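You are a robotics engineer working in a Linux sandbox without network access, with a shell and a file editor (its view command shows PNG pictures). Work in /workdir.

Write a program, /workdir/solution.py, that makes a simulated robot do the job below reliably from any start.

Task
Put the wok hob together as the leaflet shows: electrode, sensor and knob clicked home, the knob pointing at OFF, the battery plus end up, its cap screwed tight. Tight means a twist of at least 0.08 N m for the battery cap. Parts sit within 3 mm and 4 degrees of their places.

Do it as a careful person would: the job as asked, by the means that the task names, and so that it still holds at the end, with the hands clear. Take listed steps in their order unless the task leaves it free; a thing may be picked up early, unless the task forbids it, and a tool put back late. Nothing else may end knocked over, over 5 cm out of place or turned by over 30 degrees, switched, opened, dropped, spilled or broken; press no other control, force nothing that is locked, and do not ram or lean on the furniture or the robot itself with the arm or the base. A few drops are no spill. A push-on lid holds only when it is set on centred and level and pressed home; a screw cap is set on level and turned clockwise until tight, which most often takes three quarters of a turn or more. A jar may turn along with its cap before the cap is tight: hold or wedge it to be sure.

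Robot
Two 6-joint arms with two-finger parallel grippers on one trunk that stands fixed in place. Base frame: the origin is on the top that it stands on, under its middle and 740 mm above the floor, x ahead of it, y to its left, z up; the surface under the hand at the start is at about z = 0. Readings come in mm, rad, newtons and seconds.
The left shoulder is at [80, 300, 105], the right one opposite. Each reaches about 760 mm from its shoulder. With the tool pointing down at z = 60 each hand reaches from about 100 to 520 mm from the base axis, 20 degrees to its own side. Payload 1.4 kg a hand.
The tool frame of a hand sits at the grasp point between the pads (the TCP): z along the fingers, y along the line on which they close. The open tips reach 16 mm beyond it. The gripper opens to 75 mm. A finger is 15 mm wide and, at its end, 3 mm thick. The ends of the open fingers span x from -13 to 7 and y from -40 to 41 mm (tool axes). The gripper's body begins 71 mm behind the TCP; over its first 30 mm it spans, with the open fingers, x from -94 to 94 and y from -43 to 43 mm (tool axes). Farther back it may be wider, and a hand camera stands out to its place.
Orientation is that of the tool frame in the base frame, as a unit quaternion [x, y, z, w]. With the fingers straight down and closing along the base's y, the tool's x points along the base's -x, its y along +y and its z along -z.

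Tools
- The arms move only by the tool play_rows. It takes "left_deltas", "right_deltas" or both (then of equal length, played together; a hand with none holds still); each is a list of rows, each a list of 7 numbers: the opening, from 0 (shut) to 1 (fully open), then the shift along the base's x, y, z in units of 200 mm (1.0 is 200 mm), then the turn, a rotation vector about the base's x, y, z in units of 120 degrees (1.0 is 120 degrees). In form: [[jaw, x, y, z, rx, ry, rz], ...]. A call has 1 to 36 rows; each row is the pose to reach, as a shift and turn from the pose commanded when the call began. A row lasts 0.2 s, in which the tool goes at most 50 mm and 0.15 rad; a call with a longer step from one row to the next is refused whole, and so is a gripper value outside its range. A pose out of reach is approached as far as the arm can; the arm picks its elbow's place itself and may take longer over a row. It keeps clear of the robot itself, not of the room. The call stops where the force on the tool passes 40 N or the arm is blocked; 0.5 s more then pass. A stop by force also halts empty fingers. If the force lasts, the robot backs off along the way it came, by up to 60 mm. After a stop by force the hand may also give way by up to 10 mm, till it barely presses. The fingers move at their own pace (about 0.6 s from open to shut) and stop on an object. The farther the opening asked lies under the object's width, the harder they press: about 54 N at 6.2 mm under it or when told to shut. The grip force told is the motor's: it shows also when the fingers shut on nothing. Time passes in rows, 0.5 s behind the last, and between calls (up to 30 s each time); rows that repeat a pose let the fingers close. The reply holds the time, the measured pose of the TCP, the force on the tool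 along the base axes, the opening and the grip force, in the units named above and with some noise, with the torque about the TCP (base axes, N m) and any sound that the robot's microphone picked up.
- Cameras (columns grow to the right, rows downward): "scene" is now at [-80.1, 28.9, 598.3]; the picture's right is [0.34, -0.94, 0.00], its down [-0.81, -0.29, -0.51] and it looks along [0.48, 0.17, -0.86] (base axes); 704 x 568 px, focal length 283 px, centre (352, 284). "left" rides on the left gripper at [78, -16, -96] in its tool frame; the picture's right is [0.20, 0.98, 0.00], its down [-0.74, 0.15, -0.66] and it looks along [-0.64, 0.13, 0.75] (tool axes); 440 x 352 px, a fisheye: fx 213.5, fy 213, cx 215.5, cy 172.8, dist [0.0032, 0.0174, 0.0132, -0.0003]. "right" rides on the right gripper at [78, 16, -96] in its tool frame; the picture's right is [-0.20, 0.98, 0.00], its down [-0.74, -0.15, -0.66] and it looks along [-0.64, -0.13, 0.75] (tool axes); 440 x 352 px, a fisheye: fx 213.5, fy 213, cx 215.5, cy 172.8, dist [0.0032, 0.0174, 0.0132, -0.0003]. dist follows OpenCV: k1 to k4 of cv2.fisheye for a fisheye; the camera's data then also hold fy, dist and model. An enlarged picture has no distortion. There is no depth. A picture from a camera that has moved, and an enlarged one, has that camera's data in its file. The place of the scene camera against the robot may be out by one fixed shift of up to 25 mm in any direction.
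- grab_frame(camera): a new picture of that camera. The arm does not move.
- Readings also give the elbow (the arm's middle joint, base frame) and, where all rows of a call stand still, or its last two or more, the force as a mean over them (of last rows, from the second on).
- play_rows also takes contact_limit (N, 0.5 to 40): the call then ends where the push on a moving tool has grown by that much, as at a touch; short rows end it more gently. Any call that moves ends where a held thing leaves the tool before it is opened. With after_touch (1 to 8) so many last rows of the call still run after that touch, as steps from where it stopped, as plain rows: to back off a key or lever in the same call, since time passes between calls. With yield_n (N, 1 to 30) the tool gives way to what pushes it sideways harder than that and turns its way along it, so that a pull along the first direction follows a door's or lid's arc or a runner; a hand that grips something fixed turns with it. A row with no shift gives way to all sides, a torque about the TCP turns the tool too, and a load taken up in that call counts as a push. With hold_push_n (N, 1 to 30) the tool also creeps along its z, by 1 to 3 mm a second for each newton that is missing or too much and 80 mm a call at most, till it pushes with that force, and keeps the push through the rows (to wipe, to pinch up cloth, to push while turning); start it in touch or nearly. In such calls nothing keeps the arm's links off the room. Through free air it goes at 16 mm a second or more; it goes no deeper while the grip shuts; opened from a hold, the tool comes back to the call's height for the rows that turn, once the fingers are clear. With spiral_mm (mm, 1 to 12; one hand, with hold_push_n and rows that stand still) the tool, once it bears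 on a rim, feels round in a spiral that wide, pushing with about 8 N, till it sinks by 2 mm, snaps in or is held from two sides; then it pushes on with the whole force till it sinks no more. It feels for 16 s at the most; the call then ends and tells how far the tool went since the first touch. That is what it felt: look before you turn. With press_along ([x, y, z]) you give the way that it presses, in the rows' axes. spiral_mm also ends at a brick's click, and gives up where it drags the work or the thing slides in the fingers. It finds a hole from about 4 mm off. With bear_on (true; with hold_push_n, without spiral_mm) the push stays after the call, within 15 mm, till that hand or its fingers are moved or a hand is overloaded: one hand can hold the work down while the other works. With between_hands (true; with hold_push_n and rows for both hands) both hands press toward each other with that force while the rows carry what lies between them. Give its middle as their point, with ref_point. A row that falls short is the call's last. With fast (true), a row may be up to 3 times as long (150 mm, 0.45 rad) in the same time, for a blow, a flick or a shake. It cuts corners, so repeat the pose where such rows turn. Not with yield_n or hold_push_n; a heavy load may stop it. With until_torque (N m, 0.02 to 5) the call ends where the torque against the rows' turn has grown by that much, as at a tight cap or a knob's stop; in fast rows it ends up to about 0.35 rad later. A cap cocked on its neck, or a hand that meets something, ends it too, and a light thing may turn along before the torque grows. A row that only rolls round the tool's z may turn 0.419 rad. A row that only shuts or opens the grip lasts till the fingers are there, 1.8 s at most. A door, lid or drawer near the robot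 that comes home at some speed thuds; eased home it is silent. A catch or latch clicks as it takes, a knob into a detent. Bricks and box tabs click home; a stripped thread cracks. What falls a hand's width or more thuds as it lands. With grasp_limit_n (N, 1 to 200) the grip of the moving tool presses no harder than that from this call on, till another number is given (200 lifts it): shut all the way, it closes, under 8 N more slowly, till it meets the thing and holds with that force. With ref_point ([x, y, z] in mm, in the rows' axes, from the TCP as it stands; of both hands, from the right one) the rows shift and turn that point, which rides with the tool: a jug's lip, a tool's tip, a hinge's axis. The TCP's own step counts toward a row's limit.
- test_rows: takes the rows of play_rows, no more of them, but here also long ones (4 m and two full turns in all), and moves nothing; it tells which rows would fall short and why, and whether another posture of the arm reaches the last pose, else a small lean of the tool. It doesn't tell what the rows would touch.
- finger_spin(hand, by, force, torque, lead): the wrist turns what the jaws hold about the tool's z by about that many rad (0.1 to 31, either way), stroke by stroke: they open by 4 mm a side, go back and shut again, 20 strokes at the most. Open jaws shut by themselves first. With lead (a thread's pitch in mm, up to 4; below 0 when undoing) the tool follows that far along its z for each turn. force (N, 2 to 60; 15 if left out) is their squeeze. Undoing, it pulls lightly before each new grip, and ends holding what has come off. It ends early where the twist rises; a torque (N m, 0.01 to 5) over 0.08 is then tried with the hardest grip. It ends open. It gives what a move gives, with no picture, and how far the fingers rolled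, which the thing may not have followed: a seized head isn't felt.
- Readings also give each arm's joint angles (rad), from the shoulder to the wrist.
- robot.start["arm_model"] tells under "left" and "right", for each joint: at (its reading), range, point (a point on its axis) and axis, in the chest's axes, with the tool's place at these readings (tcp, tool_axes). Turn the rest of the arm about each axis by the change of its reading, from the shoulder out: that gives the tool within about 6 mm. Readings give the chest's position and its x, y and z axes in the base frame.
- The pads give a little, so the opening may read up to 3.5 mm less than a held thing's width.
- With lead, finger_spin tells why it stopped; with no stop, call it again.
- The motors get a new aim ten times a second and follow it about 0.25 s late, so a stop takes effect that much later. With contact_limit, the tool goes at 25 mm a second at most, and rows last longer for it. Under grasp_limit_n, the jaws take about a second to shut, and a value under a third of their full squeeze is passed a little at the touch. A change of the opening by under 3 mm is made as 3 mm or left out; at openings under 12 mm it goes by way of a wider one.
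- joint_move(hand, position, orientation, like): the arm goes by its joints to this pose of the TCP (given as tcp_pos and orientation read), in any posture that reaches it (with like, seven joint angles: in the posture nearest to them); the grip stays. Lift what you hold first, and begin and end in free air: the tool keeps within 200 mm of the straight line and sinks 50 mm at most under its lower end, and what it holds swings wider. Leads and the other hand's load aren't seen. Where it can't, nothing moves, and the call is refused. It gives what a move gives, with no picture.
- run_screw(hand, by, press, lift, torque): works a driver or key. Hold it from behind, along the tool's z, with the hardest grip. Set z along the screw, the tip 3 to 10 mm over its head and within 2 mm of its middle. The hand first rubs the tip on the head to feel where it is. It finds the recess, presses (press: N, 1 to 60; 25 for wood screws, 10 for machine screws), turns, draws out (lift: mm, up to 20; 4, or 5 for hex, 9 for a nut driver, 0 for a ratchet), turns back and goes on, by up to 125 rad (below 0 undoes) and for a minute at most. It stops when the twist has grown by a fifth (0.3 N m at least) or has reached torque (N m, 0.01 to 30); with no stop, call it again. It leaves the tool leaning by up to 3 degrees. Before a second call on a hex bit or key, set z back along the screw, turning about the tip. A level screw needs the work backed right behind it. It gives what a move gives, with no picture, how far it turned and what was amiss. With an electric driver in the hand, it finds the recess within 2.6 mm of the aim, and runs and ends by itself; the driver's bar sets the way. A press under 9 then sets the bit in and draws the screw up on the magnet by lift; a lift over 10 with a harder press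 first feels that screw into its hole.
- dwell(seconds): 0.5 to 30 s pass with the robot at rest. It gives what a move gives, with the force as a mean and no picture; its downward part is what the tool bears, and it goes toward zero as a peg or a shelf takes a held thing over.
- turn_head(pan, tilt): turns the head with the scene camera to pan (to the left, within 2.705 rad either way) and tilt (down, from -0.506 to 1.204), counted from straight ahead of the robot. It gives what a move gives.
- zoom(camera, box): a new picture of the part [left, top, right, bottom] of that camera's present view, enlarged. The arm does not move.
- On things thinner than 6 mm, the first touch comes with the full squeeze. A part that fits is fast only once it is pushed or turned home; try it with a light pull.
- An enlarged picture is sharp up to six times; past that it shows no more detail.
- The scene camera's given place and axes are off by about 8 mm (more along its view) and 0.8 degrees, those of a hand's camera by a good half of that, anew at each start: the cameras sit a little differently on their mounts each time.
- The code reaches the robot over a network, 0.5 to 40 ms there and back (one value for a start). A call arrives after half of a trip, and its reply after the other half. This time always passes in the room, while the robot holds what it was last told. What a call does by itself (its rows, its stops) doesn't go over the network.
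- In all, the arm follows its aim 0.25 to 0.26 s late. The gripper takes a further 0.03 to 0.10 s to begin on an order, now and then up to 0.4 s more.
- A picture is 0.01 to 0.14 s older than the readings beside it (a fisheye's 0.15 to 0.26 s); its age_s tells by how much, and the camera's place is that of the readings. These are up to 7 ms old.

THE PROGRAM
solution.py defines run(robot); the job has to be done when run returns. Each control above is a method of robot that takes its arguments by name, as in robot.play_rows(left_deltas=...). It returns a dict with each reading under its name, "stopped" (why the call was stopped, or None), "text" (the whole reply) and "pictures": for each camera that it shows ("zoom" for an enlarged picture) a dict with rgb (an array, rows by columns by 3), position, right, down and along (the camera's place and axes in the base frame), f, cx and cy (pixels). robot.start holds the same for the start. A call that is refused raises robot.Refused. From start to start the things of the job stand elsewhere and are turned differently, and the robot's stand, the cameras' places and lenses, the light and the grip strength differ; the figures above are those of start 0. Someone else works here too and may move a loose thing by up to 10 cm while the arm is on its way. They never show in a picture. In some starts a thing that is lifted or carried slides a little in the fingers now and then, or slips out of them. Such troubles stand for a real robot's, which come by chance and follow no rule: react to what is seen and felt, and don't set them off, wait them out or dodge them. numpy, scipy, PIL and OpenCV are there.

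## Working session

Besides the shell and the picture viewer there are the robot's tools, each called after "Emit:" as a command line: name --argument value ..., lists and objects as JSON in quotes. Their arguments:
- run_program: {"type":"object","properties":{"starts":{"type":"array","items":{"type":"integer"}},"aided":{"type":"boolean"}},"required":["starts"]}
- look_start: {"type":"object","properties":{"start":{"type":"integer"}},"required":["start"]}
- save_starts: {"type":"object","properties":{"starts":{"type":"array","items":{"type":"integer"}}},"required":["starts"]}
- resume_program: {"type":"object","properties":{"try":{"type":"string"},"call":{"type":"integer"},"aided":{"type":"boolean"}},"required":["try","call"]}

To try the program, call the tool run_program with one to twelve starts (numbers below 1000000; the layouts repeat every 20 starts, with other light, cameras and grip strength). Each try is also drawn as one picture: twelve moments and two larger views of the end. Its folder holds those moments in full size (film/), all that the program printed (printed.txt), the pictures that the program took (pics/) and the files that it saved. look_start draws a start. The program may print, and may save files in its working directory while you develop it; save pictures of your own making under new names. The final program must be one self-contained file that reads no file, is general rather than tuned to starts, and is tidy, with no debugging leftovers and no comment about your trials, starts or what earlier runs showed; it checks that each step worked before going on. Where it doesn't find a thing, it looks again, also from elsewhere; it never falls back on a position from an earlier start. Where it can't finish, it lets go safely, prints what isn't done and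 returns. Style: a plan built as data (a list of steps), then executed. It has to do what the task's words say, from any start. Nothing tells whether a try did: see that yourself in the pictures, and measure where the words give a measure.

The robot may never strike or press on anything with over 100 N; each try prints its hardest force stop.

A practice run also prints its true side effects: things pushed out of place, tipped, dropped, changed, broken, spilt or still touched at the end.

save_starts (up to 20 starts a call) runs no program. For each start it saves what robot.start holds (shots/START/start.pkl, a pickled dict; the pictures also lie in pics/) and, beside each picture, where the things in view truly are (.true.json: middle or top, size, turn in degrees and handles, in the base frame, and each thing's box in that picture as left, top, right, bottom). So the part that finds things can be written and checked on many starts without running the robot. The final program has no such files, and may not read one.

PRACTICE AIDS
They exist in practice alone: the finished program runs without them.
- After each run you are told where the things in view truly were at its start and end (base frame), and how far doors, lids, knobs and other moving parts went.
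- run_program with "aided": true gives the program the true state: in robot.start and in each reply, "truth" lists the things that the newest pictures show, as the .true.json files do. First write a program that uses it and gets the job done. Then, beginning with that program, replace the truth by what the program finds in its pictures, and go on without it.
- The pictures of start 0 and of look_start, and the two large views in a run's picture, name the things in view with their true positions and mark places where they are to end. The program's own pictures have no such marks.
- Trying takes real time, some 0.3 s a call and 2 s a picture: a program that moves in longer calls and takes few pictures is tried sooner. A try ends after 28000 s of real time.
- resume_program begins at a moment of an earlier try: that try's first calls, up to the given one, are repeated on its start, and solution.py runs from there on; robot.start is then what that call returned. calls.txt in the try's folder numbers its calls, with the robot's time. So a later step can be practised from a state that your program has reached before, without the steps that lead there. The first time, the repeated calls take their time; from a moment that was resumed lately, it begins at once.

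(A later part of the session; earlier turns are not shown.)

```bash
cd /workdir; diff dev/final_c.py dev/final_d.py
```

```text
754,755c754,755
<     def bulk(self):
<         """The arm as things that hide others from a camera."""
---
>     def bulk(self, ample):
>         """The arm as things that hide others from a camera; if ample, with all that its square shoulder may hide."""
758c758,759
<         for k, a, b, _, r in (*self.LINK_BALLS[:-1], (6, self.stalk[0], apply(self.mount(), -22 * Z), 0, 10)):
---
>         shoulder, stalk = (1, 0 * Z, 80 * Z, 0, 60), (6, self.stalk[0], apply(self.mount(), -22 * Z), 0, 10)
>         for k, a, b, _, r in [*self.LINK_BALLS[:-1], stalk] + [shoulder] * ample:
881a883
> OVER_FINGERS = 20 * DEG * X     # the turn from a hand camera's axis to where its view is free
888,890c890,892
<     def __init__(self, cell, arm, goal, opening):
<         self.cell, self.arm, self.opening, self.ends = cell, arm, opening, np.array([arm.q, goal])
<         self.points = arm.hand_points(opening, False)
---
>     def __init__(self, cell, arm, goal):
>         self.cell, self.arm, self.ends = cell, arm, np.array([arm.q, goal])
>         self.points = arm.hand_points(arm.opening, False)
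896c898
<         return np.minimum(*self.cell.room(self.arm, q, self.points, opening=self.opening))
---
>         return np.minimum(*self.cell.room(self.arm, q, self.points, opening=self.arm.opening))
986a989,995
>     def bulk(self, ample=True):
>         return [thing for arm in self.arms.values() for thing in arm.bulk(ample)]
> 
>     def turrets(self):
>         """The room in which the arms' shoulders swing."""
>         return [([tube(0, 80, -50, 150, None, arm.foot)], arm.base()) for arm in self.arms.values()]
> 
1029c1038
<     def route(self, arm, goal, opening):
---
>     def route(self, arm, goal):
1031c1040
<         router = Router(self, arm, goal, opening)
---
>         router = Router(self, arm, goal)
1035,1036c1044,1047
<         """Takes the arm through free air to the joint angles goal."""
<         way = self.route(arm, goal, max(arm.opening, opening or 0))
---
>         """Sets the fingers to the opening, if one is given, and takes the arm through free air to the joint angles goal."""
>         if opening is not None:
>             arm.grip(opening)
>         way = self.route(arm, goal)
1039,1040d1049
<         if opening is not None:
<             arm.jaw = opening
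1048c1057
<             if self.route(arm, PARKED, arm.opening):
---
>             if self.route(arm, PARKED):
1089c1098
<         view.robot = [thing for arm in self.arms.values() for thing in arm.bulk()]
---
>         view.robot = self.bulk()
1193c1202
<             poses.append(pose(R @ rot(-20 * DEG * X), target - far * R[:, 2]))
---
>             poses.append(pose(R @ rot(-OVER_FINGERS), target - far * R[:, 2]))
1211c1220
<             if self.route(arm, q, FULL_OPENING) is None:
---
>             if self.route(arm, q) is None:
1468a1478
> OUTSKIRTS = WORK_AREA + [(-20, -100), (0, 100)]
1484c1494
<         low, high = WORK_AREA if around is None else np.clip([around[:2] - radius, around[:2] + radius], *WORK_AREA)
---
>         low, high = WORK_AREA if around is None else np.clip([around[:2] - radius, around[:2] + radius], *OUTSKIRTS)
1490c1500
<         self.cell, self.robot, wood = cell, views[0].robot, np.median(cell.wood[camera], 0)
---
>         self.cell, self.robot, wood = cell, cell.bulk(ample=False), np.median(cell.wood[camera], 0)
1634c1644
<         colour, seen = self.overlap(part, part.T, self.cell.things([part]) + self.robot, 2)
---
>         colour, seen = self.overlap(part, part.T, self.cell.things([part]) + self.robot + self.cell.turrets(), 2)
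1637a1648,1666
> def hidden(things, eye, points):
>     return cast(things, eye, unit(points - eye))[0] < norm(points - eye, axis=1)
> 
> 
> def vantage(cell, arm, target, points):
>     """Joint angles, with a clear way to them, at which the hand's camera looks down on a target and the points around it.
> 
>     Close to the arm's foot the camera can only be aimed beyond the target, and sees it off to one side."""
>     outward = unit((target - apply(arm.base(), arm.foot)) * [1, 1, 0])
>     options = np.vstack([cell.viewpoints(arm, target + outward * by, (240, 290), (55, 70, 85), 110) for by in (0, 80, 130)])
>     tools = arm.frames(options)[6]
>     cameras = tools @ arm.mount()
>     rays = unit(target - cameras[:, :3, 3])
>     astray = norm(rays - cameras[:, :3, :3] @ rot(OVER_FINGERS) @ Z, axis=1)
>     unseen = np.array([hidden(cell.fixtures() + cell.turrets(), eye, points).mean() for eye in cameras[:, :3, 3]])
>     costs = norm(options - arm.q, axis=1) / 10 + rays[:, 2] + astray + 2 * unseen + cell.setbacks_near(tools)
>     return next((q for q in options[np.argsort(costs)[:3]] if cell.route(arm, q)), None)
> 
> 
1640,1645c1669,1673
<     points = np.insert(grid((-300, -410), (150, 450), (18, 34)).reshape(-1, 2), 2, 14, axis=1)
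<     eye, parked = cell.lenses['scene'].T[:3, 3], [thing for arm in cell.arms.values() for thing in arm.bulk()]
<     points = points[distance(cell.things() + parked + cell.feet(), points + 20 * Z, 20) > 12]
<     hidden = cast(cell.things() + parked, eye, unit(points - eye))[0] < norm(points - eye, axis=1)
<     urge = hidden * np.where(points[:, 0] < -130, 1, 0.3) + 0.01
<     urge *= 1 + 5 * sum(norm(points - p, axis=1) < 130 for p in near)
---
>     points = np.insert(grid((-300, -510), (150, 530), (18, 41)).reshape(-1, 2), 2, 14, axis=1)
>     things = cell.things() + cell.bulk(ample=False)
>     points = points[distance(things + cell.feet() + [(KEEP_CLEAR, WORLD)], points + 20 * Z, 20) > 12]
>     urge = hidden(things + cell.turrets(), cell.camera_pose('scene')[:3, 3], points) * np.where(points[:, 0] < -130, 1, 0.3)
>     urge = (urge + 0.01) * (1 + 5 * sum(norm(points - p, axis=1) < 130 for p in near))
1648,1649c1676,1677
<         group = close[np.argmax(close @ urge)]
<         target, urge[group] = np.average(points[group], 0, urge[group]), 0
---
>         group = close[np.argmax(close @ urge)] & (urge > 0)
>         target, again = np.average(points[group], 0, urge[group]), False
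1652,1655c1680
<             options = cell.viewpoints(arm, target, (240, 290), (55, 70, 85), 110)
<             eyes = (arm.frames(options)[6] @ arm.mount())[:, :3, 3]
<             costs = norm(options - arm.q, axis=1) / 10 - unit(eyes - target)[:, 2]
<             q = next((q for q in options[np.argsort(costs)[:3]] if cell.route(arm, q, arm.opening)), None)
---
>             q = vantage(cell, arm, target, points[group])
1658a1684,1685
>                 cell.setbacks.append(arm.tool)
>                 again = hidden(cell.fixtures() + cell.bulk(), cell.camera_pose(arm.hand)[:3, 3], points[group])
1659a1687
>         urge[group] *= 0.3 * (again & (urge[group] > 1))
1761a1790
> SNUG, CRAMPED = -0.12, -0.5     # measures of room, as Stop.ease gives them
1856c1885
<     def squeeze_in(self):
---
>     def squeeze_in(self, least):
1864c1893
<                 if merit > -0.6:
---
>                 if merit > least:
1969a1999,2006
> def plan_squeeze(cell, part, seat, least):
>     """The carry that gets a part out of a tight spot with at least so much room; None after three such tries."""
>     part.set_holds()
>     holds = Stop(cell, part, part.T).squeeze_in(least) if part.squeezes < 3 else []
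>     part.squeezes += bool(holds)
>     return carry_with(cell, part, holds, seat, False) if holds else None
> 
> 
1977,1980c2014
<     if carry is None and part.squeezes < 3:
<         part.squeezes += 1
<         carry = carry_with(cell, part, stops[0].squeeze_in(), seat, False)
<     return carry
---
>     return carry or plan_squeeze(cell, part, seat, SNUG)
1992,1993c2026,2027
<     columns = [([tube(0, 80, -50, 150, None, arm.foot)], arm.base()) for arm in cell.arms.values()]
<     gain = (distance(things + columns, around + shifts[:, None], 10) - distance(things + columns, around, 10)).mean(1)
---
>     things += cell.turrets()
>     gain = (distance(things, around + shifts[:, None], 10) - distance(things, around, 10)).mean(1)
1998,1999c2032,2033
<     """An arm, a pose of its shut fingertips behind the part and the shift that slides the part into the open, or None."""
<     hull, shut, best = apply(part.T, part.hull), Grip(0, (), spare=0), (-0.45, None)
---
>     """How much room there is to slide a part into the open, and with which arm, pose of the shut fingers and shift."""
>     hull, shut, best = apply(part.T, part.hull), Grip(0, (), spare=0), (CRAMPED, None)
2010c2044
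<         if best[0] > -0.15:
---
>         if best[0] > SNUG:
2012c2046
<     return best[1]
---
>     return best
2385,2405c2419,2448
< def shove(cell, part):
<     """Slides a part that no hold gets at into the open."""
<     plan, part.squeezes = plan_shove(cell, part), 0
<     try:
<         if plan is None:
<             cell.setbacks.append(part.T)
<             part.attempts += 2
<             raise Trouble(f'no hold brings the {part.name} to its seat')
<         arm, tool, shift = plan
<         cell.setbacks.append(tool)
<         cell.park(cell.other(arm))
<         cell.travel(arm, arm.joints(raised(tool, LIFT)), 0)
<         if observe(cell, arm, part, [part.T], (1.5, 1.5, 1, 3, 3, 3)) is None:
<             raise Trouble(f'the {part.name} is not where it was')
<         with suppress(Trouble):
<             for offset in np.linspace(0, shift, int(norm(shift) / 8)):
<                 if norm(arm.settle(moved(tool, offset), within=(2.5, 1.2))) > 6:
<                     break
<         arm.steer(raised(moved(arm.tool, -4 * unit(shift)), LIFT))
<     finally:
<         part.lose()
---
> def shove(cell, part, arm, tool, shift):
>     """Slides a part by a shift with the shut fingers, beginning at a pose of the tool behind it."""
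>     cell.setbacks.append(tool)
>     cell.park(cell.other(arm))
>     cell.travel(arm, arm.joints(raised(tool, LIFT)), 0)
>     T = observe(cell, arm, part, [part.T], (1.5, 1.5, 1, 3, 3, 3))
>     part.lose()
>     if T is None:
>         raise Trouble(f'the {part.name} is not where it was')
>     with suppress(Trouble):
>         for offset in np.linspace(0, shift, int(norm(shift) / 8)):
>             if norm(arm.settle(moved(tool, offset), within=(2.5, 1.2))) > 6:
>                 break
>     arm.steer(raised(moved(arm.tool, -4 * unit(shift)), LIFT))
> 
> 
> def dislodge(cell, step):
>     """Gets a step's part out of a tight spot: by a shove if there is room for one, or else with a cramped hold."""
>     part = cell.parts[step.part]
>     room, plan = plan_shove(cell, part)
>     carry = room < SNUG and plan_squeeze(cell, part, step.stop(cell), CRAMPED)
>     if carry:
>         return Handling(cell, step, carry).run()
>     part.squeezes = 0
>     if plan:
>         return shove(cell, part, *plan)
>     cell.setbacks.append(part.T)
>     part.attempts += 2
>     part.lose()
>     raise Trouble(f'no hold brings the {part.name} to its seat')
2454c2497
<             shove(cell, part)
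---
>             dislodge(cell, step)
```

Emit:
run_program --starts '[180,181,182,183,184,185,186,187,188,189]'

```text
start 180: the program ran to its end; ended at 988 s after 1038 calls; force stops 0; side effects: none; picture: runs/050_start180/film.png
truly, at the start (base frame, mm): burner head middle [464.0, -75.0, 32.0], turned -90.0 degrees; flame ring middle [464.0, -208.0, 19.0], turned -90.0 degrees; ring cover middle [336.0, -208.0, 19.0], turned -90.0 degrees; inner flame crown middle [351.0, -120.0, 23.0], turned -73.0 degrees; inner flame cover middle [260.0, -74.0, 20.0], turned 169.0 degrees; wok stand middle [423.0, 445.0, 49.0], turned 96.0 degrees; knob collar middle [280.0, 437.0, 17.0], turned -179.0 degrees; hob battery middle [159.0, -229.0, 25.0], turned -93.0 degrees; spark electrode middle [153.0, -153.0, 6.0], turned 134.0 degrees; flame sensor middle [219.0, -179.0, 19.0], turned -96.0 degrees; hob knob middle [179.0, 308.0, 13.0], turned 77.0 degrees; battery cap middle [200.0, 431.0, 13.0], turned 116.0 degrees; orange t-shirt middle [368.0, -378.0, 36.0], its own corners (two of the hem, then the upper outer ends) [[372.0, -457.0, 5.0], [364.0, -385.0, 5.0], [466.0, -329.0, 5.0], [291.0, -433.0, 5.0]], the middle of its top edge [391.0, -294.0, 9.0], 21% lying open; washing basket middle [377.0, -381.0, 40.0], turned 0.0 degrees; wok hob case middle [372.0, 130.0, 53.0], turned -90.0 degrees; wok hob work board middle [372.0, 130.0, 13.0], turned -90.0 degrees
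truly, at the end (base frame, mm): burner head middle [407.0, 130.0, 100.0], turned -73.0 degrees; flame ring middle [407.0, 130.0, 105.0], turned -13.0 degrees; ring cover middle [407.0, 129.0, 113.0], turned -32.0 degrees; inner flame crown middle [407.0, 129.0, 121.0], turned -25.0 degrees; inner flame cover middle [406.0, 129.0, 133.0], turned -163.0 degrees; wok stand middle [407.0, 130.0, 109.0], turned 0.0 degrees; knob collar middle [271.0, 55.0, 77.0], turned 106.0 degrees; spark electrode middle [361.0, 174.0, 97.0], turned 113.0 degrees; flame sensor middle [361.0, 86.0, 98.0], turned 40.0 degrees; hob knob middle [272.0, 55.0, 95.0], turned -90.0 degrees; battery cap middle [272.0, 205.0, 85.0], turned 100.0 degrees; orange t-shirt middle [368.0, -378.0, 36.0], its own corners (two of the hem, then the upper outer ends) [[372.0, -457.0, 5.0], [364.0, -385.0, 5.0], [466.0, -329.0, 5.0], [291.0, -433.0, 5.0]], the middle of its top edge [391.0, -294.0, 9.0], 21% lying open; washing basket middle [377.0, -381.0, 40.0], turned 0.0 degrees; wok hob case middle [372.0, 130.0, 53.0], turned -90.0 degrees; gas rail leaflet middle [641.0, 365.0, 133.0], turned -90.0 degrees; light switch rocker middle [735.0, -400.0, 583.0], turned to 7.0 degrees (shut -7.0, open 7.0)
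truly, parts that move: light switch rocker turns from -7 (shut) to 7 (open) degrees: 7 at the start, 7 to 7 on the way, 7 at the end
crown: the left arm was halted: stopped in row 10 (left hand): the held thing left the tool; the commanded pose is now the measured one
The hob is assembled.

start 181: the program ran to its end; ended at 916 s after 961 calls; force stops 0; side effects: none; picture: runs/050_start181/film.png
truly, at the start (base frame, mm): burner head middle [464.0, -75.0, 32.0], turned -90.0 degrees; flame ring middle [464.0, -208.0, 19.0], turned -90.0 degrees; ring cover middle [336.0, -208.0, 19.0], turned -90.0 degrees; inner flame crown middle [340.0, -117.0, 23.0], turned 85.0 degrees; inner flame cover middle [189.0, -202.0, 8.0], turned -135.0 degrees; wok stand middle [420.0, 385.0, 49.0], turned -90.0 degrees; knob collar middle [263.0, 412.0, 17.0], turned 40.0 degrees; hob battery middle [163.0, -264.0, 25.0], turned 12.0 degrees; spark electrode middle [158.0, -74.0, 6.0], turned 154.0 degrees; flame sensor middle [172.0, -147.0, 7.0], turned 170.0 degrees; hob knob middle [185.0, 272.0, 13.0], turned 61.0 degrees; battery cap middle [251.0, 501.0, 25.0], turned 83.0 degrees; orange t-shirt middle [368.0, -378.0, 36.0], its own corners (two of the hem, then the upper outer ends) [[372.0, -457.0, 5.0], [364.0, -385.0, 5.0], [466.0, -329.0, 5.0], [291.0, -433.0, 5.0]], the middle of its top edge [391.0, -294.0, 9.0], 21% lying open; washing basket middle [377.0, -381.0, 40.0], turned 0.0 degrees; wok hob case middle [372.0, 130.0, 53.0], turned -90.0 degrees; wok hob work board middle [372.0, 130.0, 13.0], turned -90.0 degrees
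truly, at the end (base frame, mm): burner head middle [407.0, 130.0, 100.0], turned -77.0 degrees; flame ring middle [406.0, 129.0, 105.0], turned -7.0 degrees; ring cover middle [408.0, 130.0, 113.0], turned -66.0 degrees; inner flame crown middle [407.0, 129.0, 121.0], turned 139.0 degrees; inner flame cover middle [407.0, 129.0, 133.0], turned -127.0 degrees; wok stand middle [408.0, 129.0, 109.0], turned -180.0 degrees; knob collar middle [272.0, 55.0, 77.0], turned -40.0 degrees; spark electrode middle [361.0, 174.0, 97.0], turned 130.0 degrees; flame sensor middle [361.0, 86.0, 98.0], turned -75.0 degrees; hob knob middle [272.0, 55.0, 95.0], turned -90.0 degrees; battery cap middle [272.0, 205.0, 85.0], turned -2.0 degrees; orange t-shirt middle [368.0, -378.0, 36.0], its own corners (two of the hem, then the upper outer ends) [[372.0, -457.0, 5.0], [364.0, -385.0, 5.0], [466.0, -329.0, 5.0], [291.0, -433.0, 5.0]], the middle of its top edge [391.0, -294.0, 9.0], 21% lying open; washing basket middle [377.0, -381.0, 40.0], turned 0.0 degrees; gas rail leaflet middle [641.0, 365.0, 133.0], turned -90.0 degrees; wok hob case middle [372.0, 130.0, 53.0], turned -90.0 degrees; light switch rocker middle [735.0, -400.0, 583.0], turned to 7.0 degrees (shut -7.0, open 7.0)
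truly, parts that move: light switch rocker turns from -7 (shut) to 7 (open) degrees: 7 at the start, 7 to 7 on the way, 7 at the end
The hob is assembled.

start 182: the program ran to its end; ended at 961 s after 1041 calls; force stops 0; side effects: none; picture: runs/050_start182/film.png
truly, at the start (base frame, mm): burner head middle [464.0, -125.0, 32.0], turned -90.0 degrees; flame ring middle [464.0, -258.0, 19.0], turned -90.0 degrees; ring cover middle [336.0, -258.0, 19.0], turned -90.0 degrees; inner flame crown middle [363.0, -160.0, 23.0], turned 21.0 degrees; inner flame cover middle [151.0, -257.0, 8.0], turned 7.0 degrees; wok stand middle [418.0, 444.0, 49.0], turned -180.0 degrees; knob collar middle [262.0, 340.0, 17.0], turned -90.0 degrees; hob battery middle [247.0, -285.0, 37.0], turned -90.0 degrees; spark electrode middle [279.0, -178.0, 18.0], turned -180.0 degrees; flame sensor middle [220.0, -196.0, 18.0], turned -175.0 degrees; hob knob middle [220.0, 270.0, 25.0], turned 2.0 degrees; battery cap middle [199.0, 384.0, 13.0], turned 165.0 degrees; orange t-shirt middle [368.0, -428.0, 36.0], its own corners (two of the hem, then the upper outer ends) [[372.0, -507.0, 5.0], [364.0, -435.0, 5.0], [466.0, -379.0, 5.0], [291.0, -483.0, 5.0]], the middle of its top edge [391.0, -344.0, 9.0], 21% lying open; washing basket middle [377.0, -431.0, 40.0], turned 0.0 degrees; wok hob case middle [372.0, 80.0, 53.0], turned -90.0 degrees; gas rail leaflet middle [641.0, 315.0, 133.0], turned -90.0 degrees
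truly, at the end (base frame, mm): burner head middle [407.0, 80.0, 100.0], turned -62.0 degrees; flame ring middle [407.0, 80.0, 105.0], turned -14.0 degrees; ring cover middle [406.0, 78.0, 113.0], turned -11.0 degrees; inner flame crown middle [406.0, 80.0, 121.0], turned 70.0 degrees; inner flame cover middle [406.0, 80.0, 133.0], turned 85.0 degrees; wok stand middle [408.0, 80.0, 109.0], turned 90.0 degrees; knob collar middle [272.0, 6.0, 77.0], turned 165.0 degrees; hob battery middle [272.0, 155.0, 67.0], turned 11.0 degrees; spark electrode middle [361.0, 124.0, 97.0], turned 62.0 degrees; flame sensor middle [361.0, 36.0, 98.0], turned 85.0 degrees; hob knob middle [272.0, 5.0, 95.0], turned -90.0 degrees; battery cap middle [272.0, 155.0, 85.0], turned 166.0 degrees; orange t-shirt middle [368.0, -428.0, 36.0], its own corners (two of the hem, then the upper outer ends) [[372.0, -507.0, 5.0], [364.0, -435.0, 5.0], [466.0, -379.0, 5.0], [291.0, -483.0, 5.0]], the middle of its top edge [391.0, -344.0, 9.0], 21% lying open; washing basket middle [377.0, -431.0, 40.0], turned 0.0 degrees; gas rail leaflet middle [641.0, 315.0, 133.0], turned -90.0 degrees; light switch rocker middle [735.0, -450.0, 583.0], turned to 7.0 degrees (shut -7.0, open 7.0)
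truly, parts that move: light switch rocker turns from -7 (shut) to 7 (open) degrees: 7 at the start, 7 to 7 on the way, 7 at the end
The hob is assembled.

start 183: the program ran to its end; ended at 871 s after 960 calls; force stops 0; side effects: none; picture: runs/050_start183/film.png
truly, at the start (base frame, mm): burner head middle [464.0, -75.0, 32.0], turned -90.0 degrees; flame ring middle [464.0, -208.0, 19.0], turned -90.0 degrees; ring cover middle [336.0, -208.0, 19.0], turned -90.0 degrees; inner flame crown middle [338.0, -104.0, 23.0], turned 32.0 degrees; inner flame cover middle [255.0, -58.0, 20.0], turned 57.0 degrees; wok stand middle [422.0, 364.0, 49.0], turned -2.0 degrees; knob collar middle [265.0, 419.0, 17.0], turned 47.0 degrees; hob battery middle [207.0, -232.0, 25.0], turned -142.0 degrees; spark electrode middle [198.0, -96.0, 6.0], turned -170.0 degrees; flame sensor middle [153.0, -180.0, 7.0], turned 142.0 degrees; hob knob middle [285.0, 304.0, 25.0], turned 175.0 degrees; battery cap middle [250.0, 501.0, 25.0], turned -126.0 degrees; orange t-shirt middle [368.0, -378.0, 36.0], its own corners (two of the hem, then the upper outer ends) [[372.0, -457.0, 5.0], [364.0, -385.0, 5.0], [466.0, -329.0, 5.0], [291.0, -433.0, 5.0]], the middle of its top edge [391.0, -294.0, 9.0], 21% lying open; washing basket middle [377.0, -381.0, 40.0], turned 0.0 degrees; wok hob case middle [372.0, 130.0, 53.0], turned -90.0 degrees; wok hob work board middle [372.0, 130.0, 13.0], turned -90.0 degrees
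truly, at the end (base frame, mm): burner head middle [407.0, 130.0, 100.0], turned -69.0 degrees; flame ring middle [407.0, 131.0, 105.0], turned -19.0 degrees; ring cover middle [407.0, 131.0, 113.0], turned -40.0 degrees; inner flame crown middle [407.0, 131.0, 121.0], turned 42.0 degrees; inner flame cover middle [407.0, 131.0, 133.0], turned 96.0 degrees; wok stand middle [407.0, 130.0, 109.0], turned -90.0 degrees; knob collar middle [271.0, 55.0, 77.0], turned -72.0 degrees; spark electrode middle [361.0, 174.0, 97.0], turned -85.0 degrees; flame sensor middle [361.0, 86.0, 98.0], turned -117.0 degrees; hob knob middle [272.0, 55.0, 95.0], turned -90.0 degrees; battery cap middle [272.0, 205.0, 85.0], turned 154.0 degrees; orange t-shirt middle [368.0, -378.0, 36.0], its own corners (two of the hem, then the upper outer ends) [[372.0, -457.0, 5.0], [364.0, -385.0, 5.0], [466.0, -329.0, 5.0], [291.0, -433.0, 5.0]], the middle of its top edge [391.0, -294.0, 9.0], 21% lying open; washing basket middle [377.0, -381.0, 40.0], turned 0.0 degrees; gas rail leaflet middle [641.0, 365.0, 133.0], turned -90.0 degrees; wok hob case middle [372.0, 130.0, 53.0], turned -90.0 degrees; light switch rocker middle [735.0, -400.0, 583.0], turned to 7.0 degrees (shut -7.0, open 7.0)
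truly, parts that move: light switch rocker turns from -7 (shut) to 7 (open) degrees: 7 at the start, 7 to 7 on the way, 7 at the end
wok stand: the wok stand is not where it was
The hob is assembled.

start 184: the program ran to its end; ended at 969 s after 1004 calls; force stops 0; side effects: none; picture: runs/050_start184/film.png
truly, at the start (base frame, mm): burner head middle [464.0, -75.0, 32.0], turned -90.0 degrees; flame ring middle [464.0, -208.0, 19.0], turned -90.0 degrees; ring cover middle [336.0, -208.0, 19.0], turned -90.0 degrees; inner flame crown middle [361.0, -67.0, 23.0], turned -78.0 degrees; inner flame cover middle [277.0, -86.0, 20.0], turned -111.0 degrees; wok stand middle [420.0, 385.0, 49.0], turned -90.0 degrees; knob collar middle [342.0, 539.0, 13.0], turned -131.0 degrees; hob battery middle [176.0, -262.0, 25.0], turned 139.0 degrees; spark electrode middle [184.0, -114.0, 6.0], turned -117.0 degrees; flame sensor middle [222.0, -150.0, 18.0], turned 5.0 degrees; hob knob middle [162.0, 293.0, 13.0], turned 20.0 degrees; battery cap middle [177.0, 433.0, 13.0], turned -96.0 degrees; orange t-shirt middle [368.0, -378.0, 36.0], its own corners (two of the hem, then the upper outer ends) [[372.0, -457.0, 5.0], [364.0, -385.0, 5.0], [466.0, -329.0, 5.0], [291.0, -433.0, 5.0]], the middle of its top edge [391.0, -294.0, 9.0], 21% lying open; washing basket middle [377.0, -381.0, 40.0], turned 0.0 degrees; wok hob case middle [372.0, 130.0, 53.0], turned -90.0 degrees; wok hob work board middle [372.0, 130.0, 13.0], turned -90.0 degrees
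truly, at the end (base frame, mm): burner head middle [407.0, 130.0, 100.0], turned -83.0 degrees; flame ring middle [408.0, 130.0, 105.0], turned -12.0 degrees; ring cover middle [407.0, 130.0, 113.0], turned -70.0 degrees; inner flame crown middle [407.0, 130.0, 121.0], turned -79.0 degrees; inner flame cover middle [407.0, 130.0, 133.0], turned -56.0 degrees; wok stand middle [405.0, 130.0, 109.0], turned 180.0 degrees; knob collar middle [272.0, 55.0, 77.0], turned 97.0 degrees; spark electrode middle [361.0, 174.0, 97.0], turned 114.0 degrees; flame sensor middle [361.0, 86.0, 98.0], turned -105.0 degrees; hob knob middle [272.0, 55.0, 95.0], turned -90.0 degrees; battery cap middle [272.0, 205.0, 85.0], turned 141.0 degrees; orange t-shirt middle [368.0, -378.0, 36.0], its own corners (two of the hem, then the upper outer ends) [[372.0, -457.0, 5.0], [364.0, -385.0, 5.0], [466.0, -329.0, 5.0], [291.0, -433.0, 5.0]], the middle of its top edge [391.0, -294.0, 9.0], 21% lying open; washing basket middle [377.0, -381.0, 40.0], turned 0.0 degrees; gas rail leaflet middle [641.0, 365.0, 133.0], turned -90.0 degrees; wok hob case middle [372.0, 130.0, 53.0], turned -90.0 degrees; light switch rocker middle [735.0, -400.0, 583.0], turned to 7.0 degrees (shut -7.0, open 7.0)
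truly, parts that move: light switch rocker turns from -7 (shut) to 7 (open) degrees: 7 at the start, 7 to 7 on the way, 7 at the end
The hob is assembled.

start 185: the program ran to its end; ended at 953 s after 980 calls; force stops 0; side effects: none; picture: runs/050_start185/film.png
truly, at the start (base frame, mm): burner head middle [456.0, -65.0, 32.0], turned -169.0 degrees; flame ring middle [464.0, -208.0, 19.0], turned -90.0 degrees; ring cover middle [337.0, -188.0, 19.0], turned -86.0 degrees; inner flame crown middle [362.0, -89.0, 23.0], turned -95.0 degrees; inner flame cover middle [195.0, -221.0, 8.0], turned -5.0 degrees; wok stand middle [410.0, 406.0, 49.0], turned 14.0 degrees; knob collar middle [262.0, 390.0, 17.0], turned -90.0 degrees; hob battery middle [247.0, -235.0, 37.0], turned -90.0 degrees; spark electrode middle [267.0, -54.0, 18.0], turned 131.0 degrees; flame sensor middle [201.0, -174.0, 6.0], turned 177.0 degrees; hob knob middle [186.0, 258.0, 13.0], turned -63.0 degrees; battery cap middle [196.0, 507.0, 13.0], turned 47.0 degrees; orange t-shirt middle [368.0, -378.0, 36.0], its own corners (two of the hem, then the upper outer ends) [[372.0, -457.0, 5.0], [364.0, -385.0, 5.0], [466.0, -329.0, 5.0], [291.0, -433.0, 5.0]], the middle of its top edge [391.0, -294.0, 9.0], 21% lying open; washing basket middle [377.0, -381.0, 40.0], turned 0.0 degrees; wok hob case middle [372.0, 130.0, 53.0], turned -90.0 degrees; wok hob work board middle [372.0, 130.0, 13.0], turned -90.0 degrees
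truly, at the end (base frame, mm): burner head middle [407.0, 130.0, 100.0], turned -161.0 degrees; flame ring middle [408.0, 130.0, 105.0], turned -13.0 degrees; ring cover middle [407.0, 129.0, 113.0], turned -26.0 degrees; inner flame crown middle [407.0, 130.0, 121.0], turned -97.0 degrees; inner flame cover middle [407.0, 130.0, 133.0], turned -15.0 degrees; wok stand middle [406.0, 131.0, 109.0], turned -90.0 degrees; knob collar middle [271.0, 55.0, 77.0], turned -168.0 degrees; hob battery middle [272.0, 205.0, 67.0], turned -31.0 degrees; spark electrode middle [361.0, 174.0, 97.0], turned -156.0 degrees; flame sensor middle [361.0, 86.0, 98.0], turned 25.0 degrees; hob knob middle [272.0, 55.0, 95.0], turned -90.0 degrees; battery cap middle [272.0, 205.0, 85.0], turned -114.0 degrees; orange t-shirt middle [368.0, -378.0, 36.0], its own corners (two of the hem, then the upper outer ends) [[372.0, -457.0, 5.0], [364.0, -385.0, 5.0], [466.0, -329.0, 5.0], [291.0, -433.0, 5.0]], the middle of its top edge [391.0, -294.0, 9.0], 21% lying open; washing basket middle [377.0, -381.0, 40.0], turned 0.0 degrees; light switch rocker middle [735.0, -400.0, 583.0], turned to 7.0 degrees (shut -7.0, open 7.0); wok hob case middle [372.0, 130.0, 53.0], turned -90.0 degrees
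truly, parts that move: light switch rocker turns from -7 (shut) to 7 (open) degrees: 7 at the start, 7 to 7 on the way, 7 at the end
electrode: the electrode is not where it was
The hob is assembled.

start 186: the program ran to its end; ended at 1119 s after 1192 calls; force stops 0; side effects: none; picture: runs/050_start186/film.png
truly, at the start (base frame, mm): burner head middle [464.0, -75.0, 32.0], turned -90.0 degrees; flame ring middle [464.0, -208.0, 19.0], turned -90.0 degrees; ring cover middle [336.0, -208.0, 19.0], turned -90.0 degrees; inner flame crown middle [337.0, -72.0, 23.0], turned 93.0 degrees; inner flame cover middle [166.0, -89.0, 8.0], turned 84.0 degrees; wok stand middle [420.0, 385.0, 49.0], turned -90.0 degrees; knob collar middle [262.0, 390.0, 17.0], turned -90.0 degrees; hob battery middle [165.0, -269.0, 25.0], turned -116.0 degrees; spark electrode middle [233.0, -84.0, 18.0], turned -126.0 degrees; flame sensor middle [185.0, -220.0, 7.0], turned -156.0 degrees; hob knob middle [181.0, 286.0, 13.0], turned -39.0 degrees; battery cap middle [254.0, 560.0, 15.0], turned 173.0 degrees; orange t-shirt middle [368.0, -378.0, 36.0], its own corners (two of the hem, then the upper outer ends) [[372.0, -457.0, 5.0], [364.0, -385.0, 5.0], [466.0, -329.0, 5.0], [291.0, -433.0, 5.0]], the middle of its top edge [391.0, -294.0, 9.0], 21% lying open; washing basket middle [377.0, -381.0, 40.0], turned 0.0 degrees; wok hob case middle [372.0, 130.0, 53.0], turned -90.0 degrees; wok hob work board middle [372.0, 130.0, 13.0], turned -90.0 degrees
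truly, at the end (base frame, mm): burner head middle [407.0, 130.0, 100.0], turned -81.0 degrees; flame ring middle [408.0, 130.0, 105.0], turned -10.0 degrees; ring cover middle [407.0, 129.0, 113.0], turned -33.0 degrees; inner flame crown middle [407.0, 131.0, 121.0], turned 109.0 degrees; inner flame cover middle [406.0, 131.0, 133.0], turned 137.0 degrees; wok stand middle [407.0, 130.0, 109.0], turned 180.0 degrees; knob collar middle [271.0, 55.0, 77.0], turned 177.0 degrees; spark electrode middle [361.0, 174.0, 97.0], turned -74.0 degrees; flame sensor middle [361.0, 86.0, 98.0], turned -35.0 degrees; hob knob middle [272.0, 55.0, 95.0], turned -90.0 degrees; battery cap middle [272.0, 205.0, 85.0], turned 159.0 degrees; orange t-shirt middle [368.0, -378.0, 36.0], its own corners (two of the hem, then the upper outer ends) [[372.0, -457.0, 5.0], [364.0, -385.0, 5.0], [466.0, -329.0, 5.0], [291.0, -433.0, 5.0]], the middle of its top edge [391.0, -294.0, 9.0], 21% lying open; washing basket middle [377.0, -381.0, 40.0], turned 0.0 degrees; wok hob case middle [372.0, 130.0, 53.0], turned -90.0 degrees; gas rail leaflet middle [641.0, 365.0, 133.0], turned -90.0 degrees; light switch rocker middle [735.0, -400.0, 583.0], turned to 7.0 degrees (shut -7.0, open 7.0)
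truly, parts that move: light switch rocker turns from -7 (shut) to 7 (open) degrees: 7 at the start, 7 to 7 on the way, 7 at the end
The hob is assembled.

start 187: the program ran to its end; ended at 858 s after 953 calls; force stops 0; side effects: none; picture: runs/050_start187/film.png
truly, at the start (base frame, mm): burner head middle [464.0, -175.0, 32.0], turned -90.0 degrees; flame ring middle [464.0, -308.0, 19.0], turned -90.0 degrees; ring cover middle [336.0, -308.0, 19.0], turned -90.0 degrees; inner flame crown middle [374.0, -181.0, 23.0], turned -157.0 degrees; inner flame cover middle [184.0, -324.0, 8.0], turned -162.0 degrees; wok stand middle [420.0, 285.0, 49.0], turned -90.0 degrees; knob collar middle [275.0, 296.0, 17.0], turned 156.0 degrees; hob battery middle [247.0, -335.0, 37.0], turned -90.0 degrees; spark electrode middle [192.0, -204.0, 6.0], turned -171.0 degrees; flame sensor middle [247.0, -280.0, 36.0], turned -90.0 degrees; hob knob middle [156.0, 208.0, 13.0], turned -19.0 degrees; battery cap middle [232.0, 372.0, 25.0], turned -169.0 degrees; orange t-shirt middle [368.0, -478.0, 36.0], its own corners (two of the hem, then the upper outer ends) [[372.0, -557.0, 5.0], [364.0, -485.0, 5.0], [466.0, -429.0, 5.0], [291.0, -533.0, 5.0]], the middle of its top edge [391.0, -394.0, 9.0], 21% lying open; washing basket middle [377.0, -481.0, 40.0], turned 0.0 degrees; gas rail leaflet middle [641.0, 265.0, 133.0], turned -90.0 degrees; wok hob leaflet middle [646.0, -214.0, 133.0], turned -89.0 degrees
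truly, at the end (base frame, mm): burner head middle [407.0, 30.0, 100.0], turned -65.0 degrees; flame ring middle [407.0, 30.0, 105.0], turned -29.0 degrees; ring cover middle [407.0, 31.0, 113.0], turned -21.0 degrees; inner flame crown middle [407.0, 30.0, 121.0], turned -135.0 degrees; inner flame cover middle [406.0, 29.0, 133.0], turned 109.0 degrees; wok stand middle [408.0, 29.0, 109.0], turned -90.0 degrees; knob collar middle [271.0, -45.0, 77.0], turned 71.0 degrees; spark electrode middle [361.0, 74.0, 97.0], turned 169.0 degrees; flame sensor middle [361.0, -14.0, 98.0], turned -5.0 degrees; hob knob middle [272.0, -45.0, 95.0], turned -90.0 degrees; battery cap middle [272.0, 105.0, 85.0], turned 80.0 degrees; orange t-shirt middle [368.0, -478.0, 36.0], its own corners (two of the hem, then the upper outer ends) [[372.0, -557.0, 5.0], [364.0, -485.0, 5.0], [466.0, -429.0, 5.0], [291.0, -533.0, 5.0]], the middle of its top edge [391.0, -394.0, 9.0], 21% lying open; washing basket middle [377.0, -481.0, 40.0], turned 0.0 degrees; checked tea towel middle [405.0, 570.0, 21.0], its own corners [[261.0, 570.0, 1.0], [417.0, 506.0, 1.0], [503.0, 634.0, 1.0], [368.0, 613.0, 4.0]], 22% lying open; gas rail leaflet middle [641.0, 265.0, 133.0], turned -90.0 degrees; wok hob leaflet middle [646.0, -214.0, 133.0], turned -89.0 degrees
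knob: the right arm was halted: out of reach, approached as far as the arm can: row 1 (row 1: the arm would meet the robot's body; short by 8.0 mm and 0.0 rad)
The hob is assembled.

start 188: the program ran to its end; ended at 971 s after 1062 calls; force stops 0; side effects: none; picture: runs/050_start188/film.png
truly, at the start (base frame, mm): burner head middle [464.0, -75.0, 32.0], turned -90.0 degrees; flame ring middle [464.0, -208.0, 19.0], turned -90.0 degrees; ring cover middle [336.0, -208.0, 19.0], turned -90.0 degrees; inner flame crown middle [170.0, -20.0, 11.0], turned 143.0 degrees; inner flame cover middle [239.0, -77.0, 20.0], turned -169.0 degrees; wok stand middle [420.0, 385.0, 49.0], turned -90.0 degrees; knob collar middle [370.0, 528.0, 17.0], turned -176.0 degrees; hob battery middle [170.0, -255.0, 25.0], turned -124.0 degrees; spark electrode middle [283.0, -73.0, 18.0], turned 179.0 degrees; flame sensor middle [217.0, -171.0, 18.0], turned -25.0 degrees; hob knob middle [218.0, 295.0, 25.0], turned -42.0 degrees; battery cap middle [198.0, 447.0, 13.0], turned -27.0 degrees; orange t-shirt middle [368.0, -378.0, 36.0], its own corners (two of the hem, then the upper outer ends) [[372.0, -457.0, 5.0], [364.0, -385.0, 5.0], [466.0, -329.0, 5.0], [291.0, -433.0, 5.0]], the middle of its top edge [391.0, -294.0, 9.0], 21% lying open; washing basket middle [377.0, -381.0, 40.0], turned 0.0 degrees; wok hob case middle [372.0, 130.0, 53.0], turned -90.0 degrees; wok hob work board middle [372.0, 130.0, 13.0], turned -90.0 degrees
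truly, at the end (base frame, mm): burner head middle [407.0, 130.0, 100.0], turned -71.0 degrees; flame ring middle [406.0, 131.0, 105.0], turned -12.0 degrees; ring cover middle [406.0, 129.0, 113.0], turned -37.0 degrees; inner flame crown middle [407.0, 130.0, 121.0], turned -173.0 degrees; inner flame cover middle [406.0, 129.0, 133.0], turned -127.0 degrees; wok stand middle [408.0, 130.0, 109.0], turned 180.0 degrees; knob collar middle [272.0, 56.0, 77.0], turned 124.0 degrees; spark electrode middle [361.0, 174.0, 97.0], turned 129.0 degrees; flame sensor middle [361.0, 86.0, 98.0], turned -152.0 degrees; hob knob middle [272.0, 55.0, 95.0], turned -89.0 degrees; battery cap middle [272.0, 205.0, 85.0], turned -54.0 degrees; orange t-shirt middle [368.0, -378.0, 36.0], its own corners (two of the hem, then the upper outer ends) [[372.0, -457.0, 5.0], [364.0, -385.0, 5.0], [466.0, -329.0, 5.0], [291.0, -433.0, 5.0]], the middle of its top edge [391.0, -294.0, 9.0], 21% lying open; washing basket middle [377.0, -381.0, 40.0], turned 0.0 degrees; light switch rocker middle [735.0, -400.0, 583.0], turned to 7.0 degrees (shut -7.0, open 7.0); wok hob case middle [372.0, 130.0, 53.0], turned -90.0 degrees; gas rail leaflet middle [641.0, 365.0, 133.0], turned -90.0 degrees
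truly, parts that move: light switch rocker turns from -7 (shut) to 7 (open) degrees: 7 at the start, 7 to 7 on the way, 7 at the end
The hob is assembled.

start 189: the program ran to its end; ended at 986 s after 1092 calls; force stops 0; side effects: none; picture: runs/050_start189/film.png
truly, at the start (base frame, mm): burner head middle [455.0, -174.0, 32.0], turned -168.0 degrees; flame ring middle [464.0, -308.0, 19.0], turned -90.0 degrees; ring cover middle [336.0, -308.0, 19.0], turned -90.0 degrees; inner flame crown middle [341.0, -215.0, 23.0], turned -149.0 degrees; inner flame cover middle [176.0, -318.0, 8.0], turned -84.0 degrees; wok stand middle [420.0, 285.0, 49.0], turned -90.0 degrees; knob collar middle [349.0, 425.0, 17.0], turned 40.0 degrees; hob battery middle [247.0, -335.0, 37.0], turned -90.0 degrees; spark electrode middle [166.0, -158.0, 6.0], turned -136.0 degrees; flame sensor middle [152.0, -237.0, 7.0], turned 128.0 degrees; hob knob middle [155.0, 179.0, 13.0], turned 139.0 degrees; battery cap middle [243.0, 318.0, 25.0], turned 151.0 degrees; orange t-shirt middle [368.0, -478.0, 36.0], its own corners (two of the hem, then the upper outer ends) [[372.0, -557.0, 5.0], [364.0, -485.0, 5.0], [466.0, -429.0, 5.0], [291.0, -533.0, 5.0]], the middle of its top edge [391.0, -394.0, 9.0], 21% lying open; washing basket middle [377.0, -481.0, 40.0], turned 0.0 degrees; gas rail leaflet middle [641.0, 265.0, 133.0], turned -90.0 degrees; wok hob leaflet middle [645.0, -197.0, 133.0], turned -89.0 degrees
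truly, at the end (base frame, mm): burner head middle [407.0, 30.0, 100.0], turned -141.0 degrees; flame ring middle [408.0, 31.0, 105.0], turned -42.0 degrees; ring cover middle [407.0, 31.0, 113.0], turned -11.0 degrees; inner flame crown middle [408.0, 30.0, 121.0], turned -129.0 degrees; inner flame cover middle [408.0, 30.0, 133.0], turned 161.0 degrees; wok stand middle [407.0, 30.0, 109.0], turned -90.0 degrees; knob collar middle [272.0, -45.0, 77.0], turned -40.0 degrees; hob battery middle [273.0, 105.0, 67.0], turned 25.0 degrees; spark electrode middle [361.0, 74.0, 97.0], turned -159.0 degrees; flame sensor middle [361.0, -14.0, 98.0], turned -60.0 degrees; hob knob middle [272.0, -45.0, 95.0], turned -90.0 degrees; battery cap middle [272.0, 105.0, 85.0], turned 56.0 degrees; orange t-shirt middle [368.0, -478.0, 36.0], its own corners (two of the hem, then the upper outer ends) [[372.0, -557.0, 5.0], [364.0, -485.0, 5.0], [466.0, -429.0, 5.0], [291.0, -533.0, 5.0]], the middle of its top edge [391.0, -394.0, 9.0], 21% lying open; washing basket middle [377.0, -481.0, 40.0], turned 0.0 degrees; checked tea towel middle [405.0, 570.0, 21.0], its own corners [[261.0, 570.0, 1.0], [417.0, 506.0, 1.0], [503.0, 634.0, 1.0], [368.0, 613.0, 4.0]], 22% lying open; gas rail leaflet middle [641.0, 265.0, 133.0], turned -90.0 degrees
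burner head: the burner head is not where it was
The hob is assembled.
```

```bash
cd /workdir/runs; ls 050_start180 | head; ls 050_start180/film | head -20; head -c 1500 050_start180/calls.txt; echo; grep -ci click 050_start18*/calls.txt; ls 050_start180/pics | wc -l
```

```text
calls.txt
film
film.png
pics
printed.txt
solution.py
00_0s.png
01_36s.png
02_83s.png
03_121s.png
04_176s.png
05_243s.png
06_337s.png
07_471s.png
08_646s.png
09_757s.png
10_884s.png
11_988s.png
1 4.0 s play_rows
2 7.7 s play_rows
3 8.8 s turn_head
4 8.8 s grab_frame
5 9.8 s zoom
6 10.0 s zoom
7 10.1 s zoom
8 14.9 s play_rows
9 15.0 s grab_frame
10 15.0 s zoom
11 22.6 s play_rows
12 22.6 s grab_frame
13 22.7 s zoom
14 26.4 s play_rows
15 26.5 s grab_frame
16 26.5 s zoom
17 29.6 s play_rows
18 29.7 s grab_frame
19 29.7 s zoom
20 32.2 s play_rows
21 32.2 s grab_frame
22 32.2 s zoom
23 35.5 s play_rows
24 35.5 s grab_frame
25 35.6 s zoom
26 39.9 s play_rows
27 39.9 s grab_frame
28 39.9 s zoom
29 44.0 s play_rows
30 48.8 s play_rows
31 48.8 s grab_frame
32 48.8 s zoom
33 56.0 s play_rows
34 56.1 s grab_frame
35 56.1 s zoom
36 59.9 s play_rows
37 59.9 s grab_frame
38 59.9 s zoom
39 63.3 s play_rows
40 63.3 s grab_frame
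41 63.4 s zoom
42 67.1 s play_rows
43 67.1 s grab_frame
44 67.1 s zoom
45 69.2 s play_rows
46 69.2 s grab_frame
47 69.3 s zoom
48 71.3 s play_rows
49 71.3 s grab_frame
50 71.4 s zoom
51 77.7 s play_rows
52 77.7 s zoom
53 77.7 s zoom
54 77.8 s zoom
55 77.8 s zoom
56 77.9 s zoom
57 78.0 s zoom
58 78.0 s zoom
59 78.1 s zoom
60 78.1 s zoom
61 78.2 s zoom
62 78.2 s zoom
63 78.3 s zoom
64 78.3 s zoom
65 78.4 s zoom
66 78.5 s zoom
67 82.8 s zoom
68 82.9 s zoom
69 83.0 s zoom
70 88.5 s play_rows
71 94.2 s play_rows
72 94.3 s zoom
73 94.3 s zoom
74 95.4 s play_rows
75 96.1 s play_rows
76 97.1 s play_rows
77 97.8 s play_rows
78 98.8 s play_rows
79 99.6 s play_rows
80 100.3 s play_rows
81 101.1 s play_rows
82 102.2 s play_rows
83 104.0 s play_rows
84 104.0 s zoom
85 1
050_start180/calls.txt:0
050_start181/calls.txt:0
050_start182/calls.txt:0
050_start183/calls.txt:0
050_start184/calls.txt:0
050_start185/calls.txt:0
050_start186/calls.txt:0
050_start187/calls.txt:0
050_start188/calls.txt:0
050_start189/calls.txt:0
676
```

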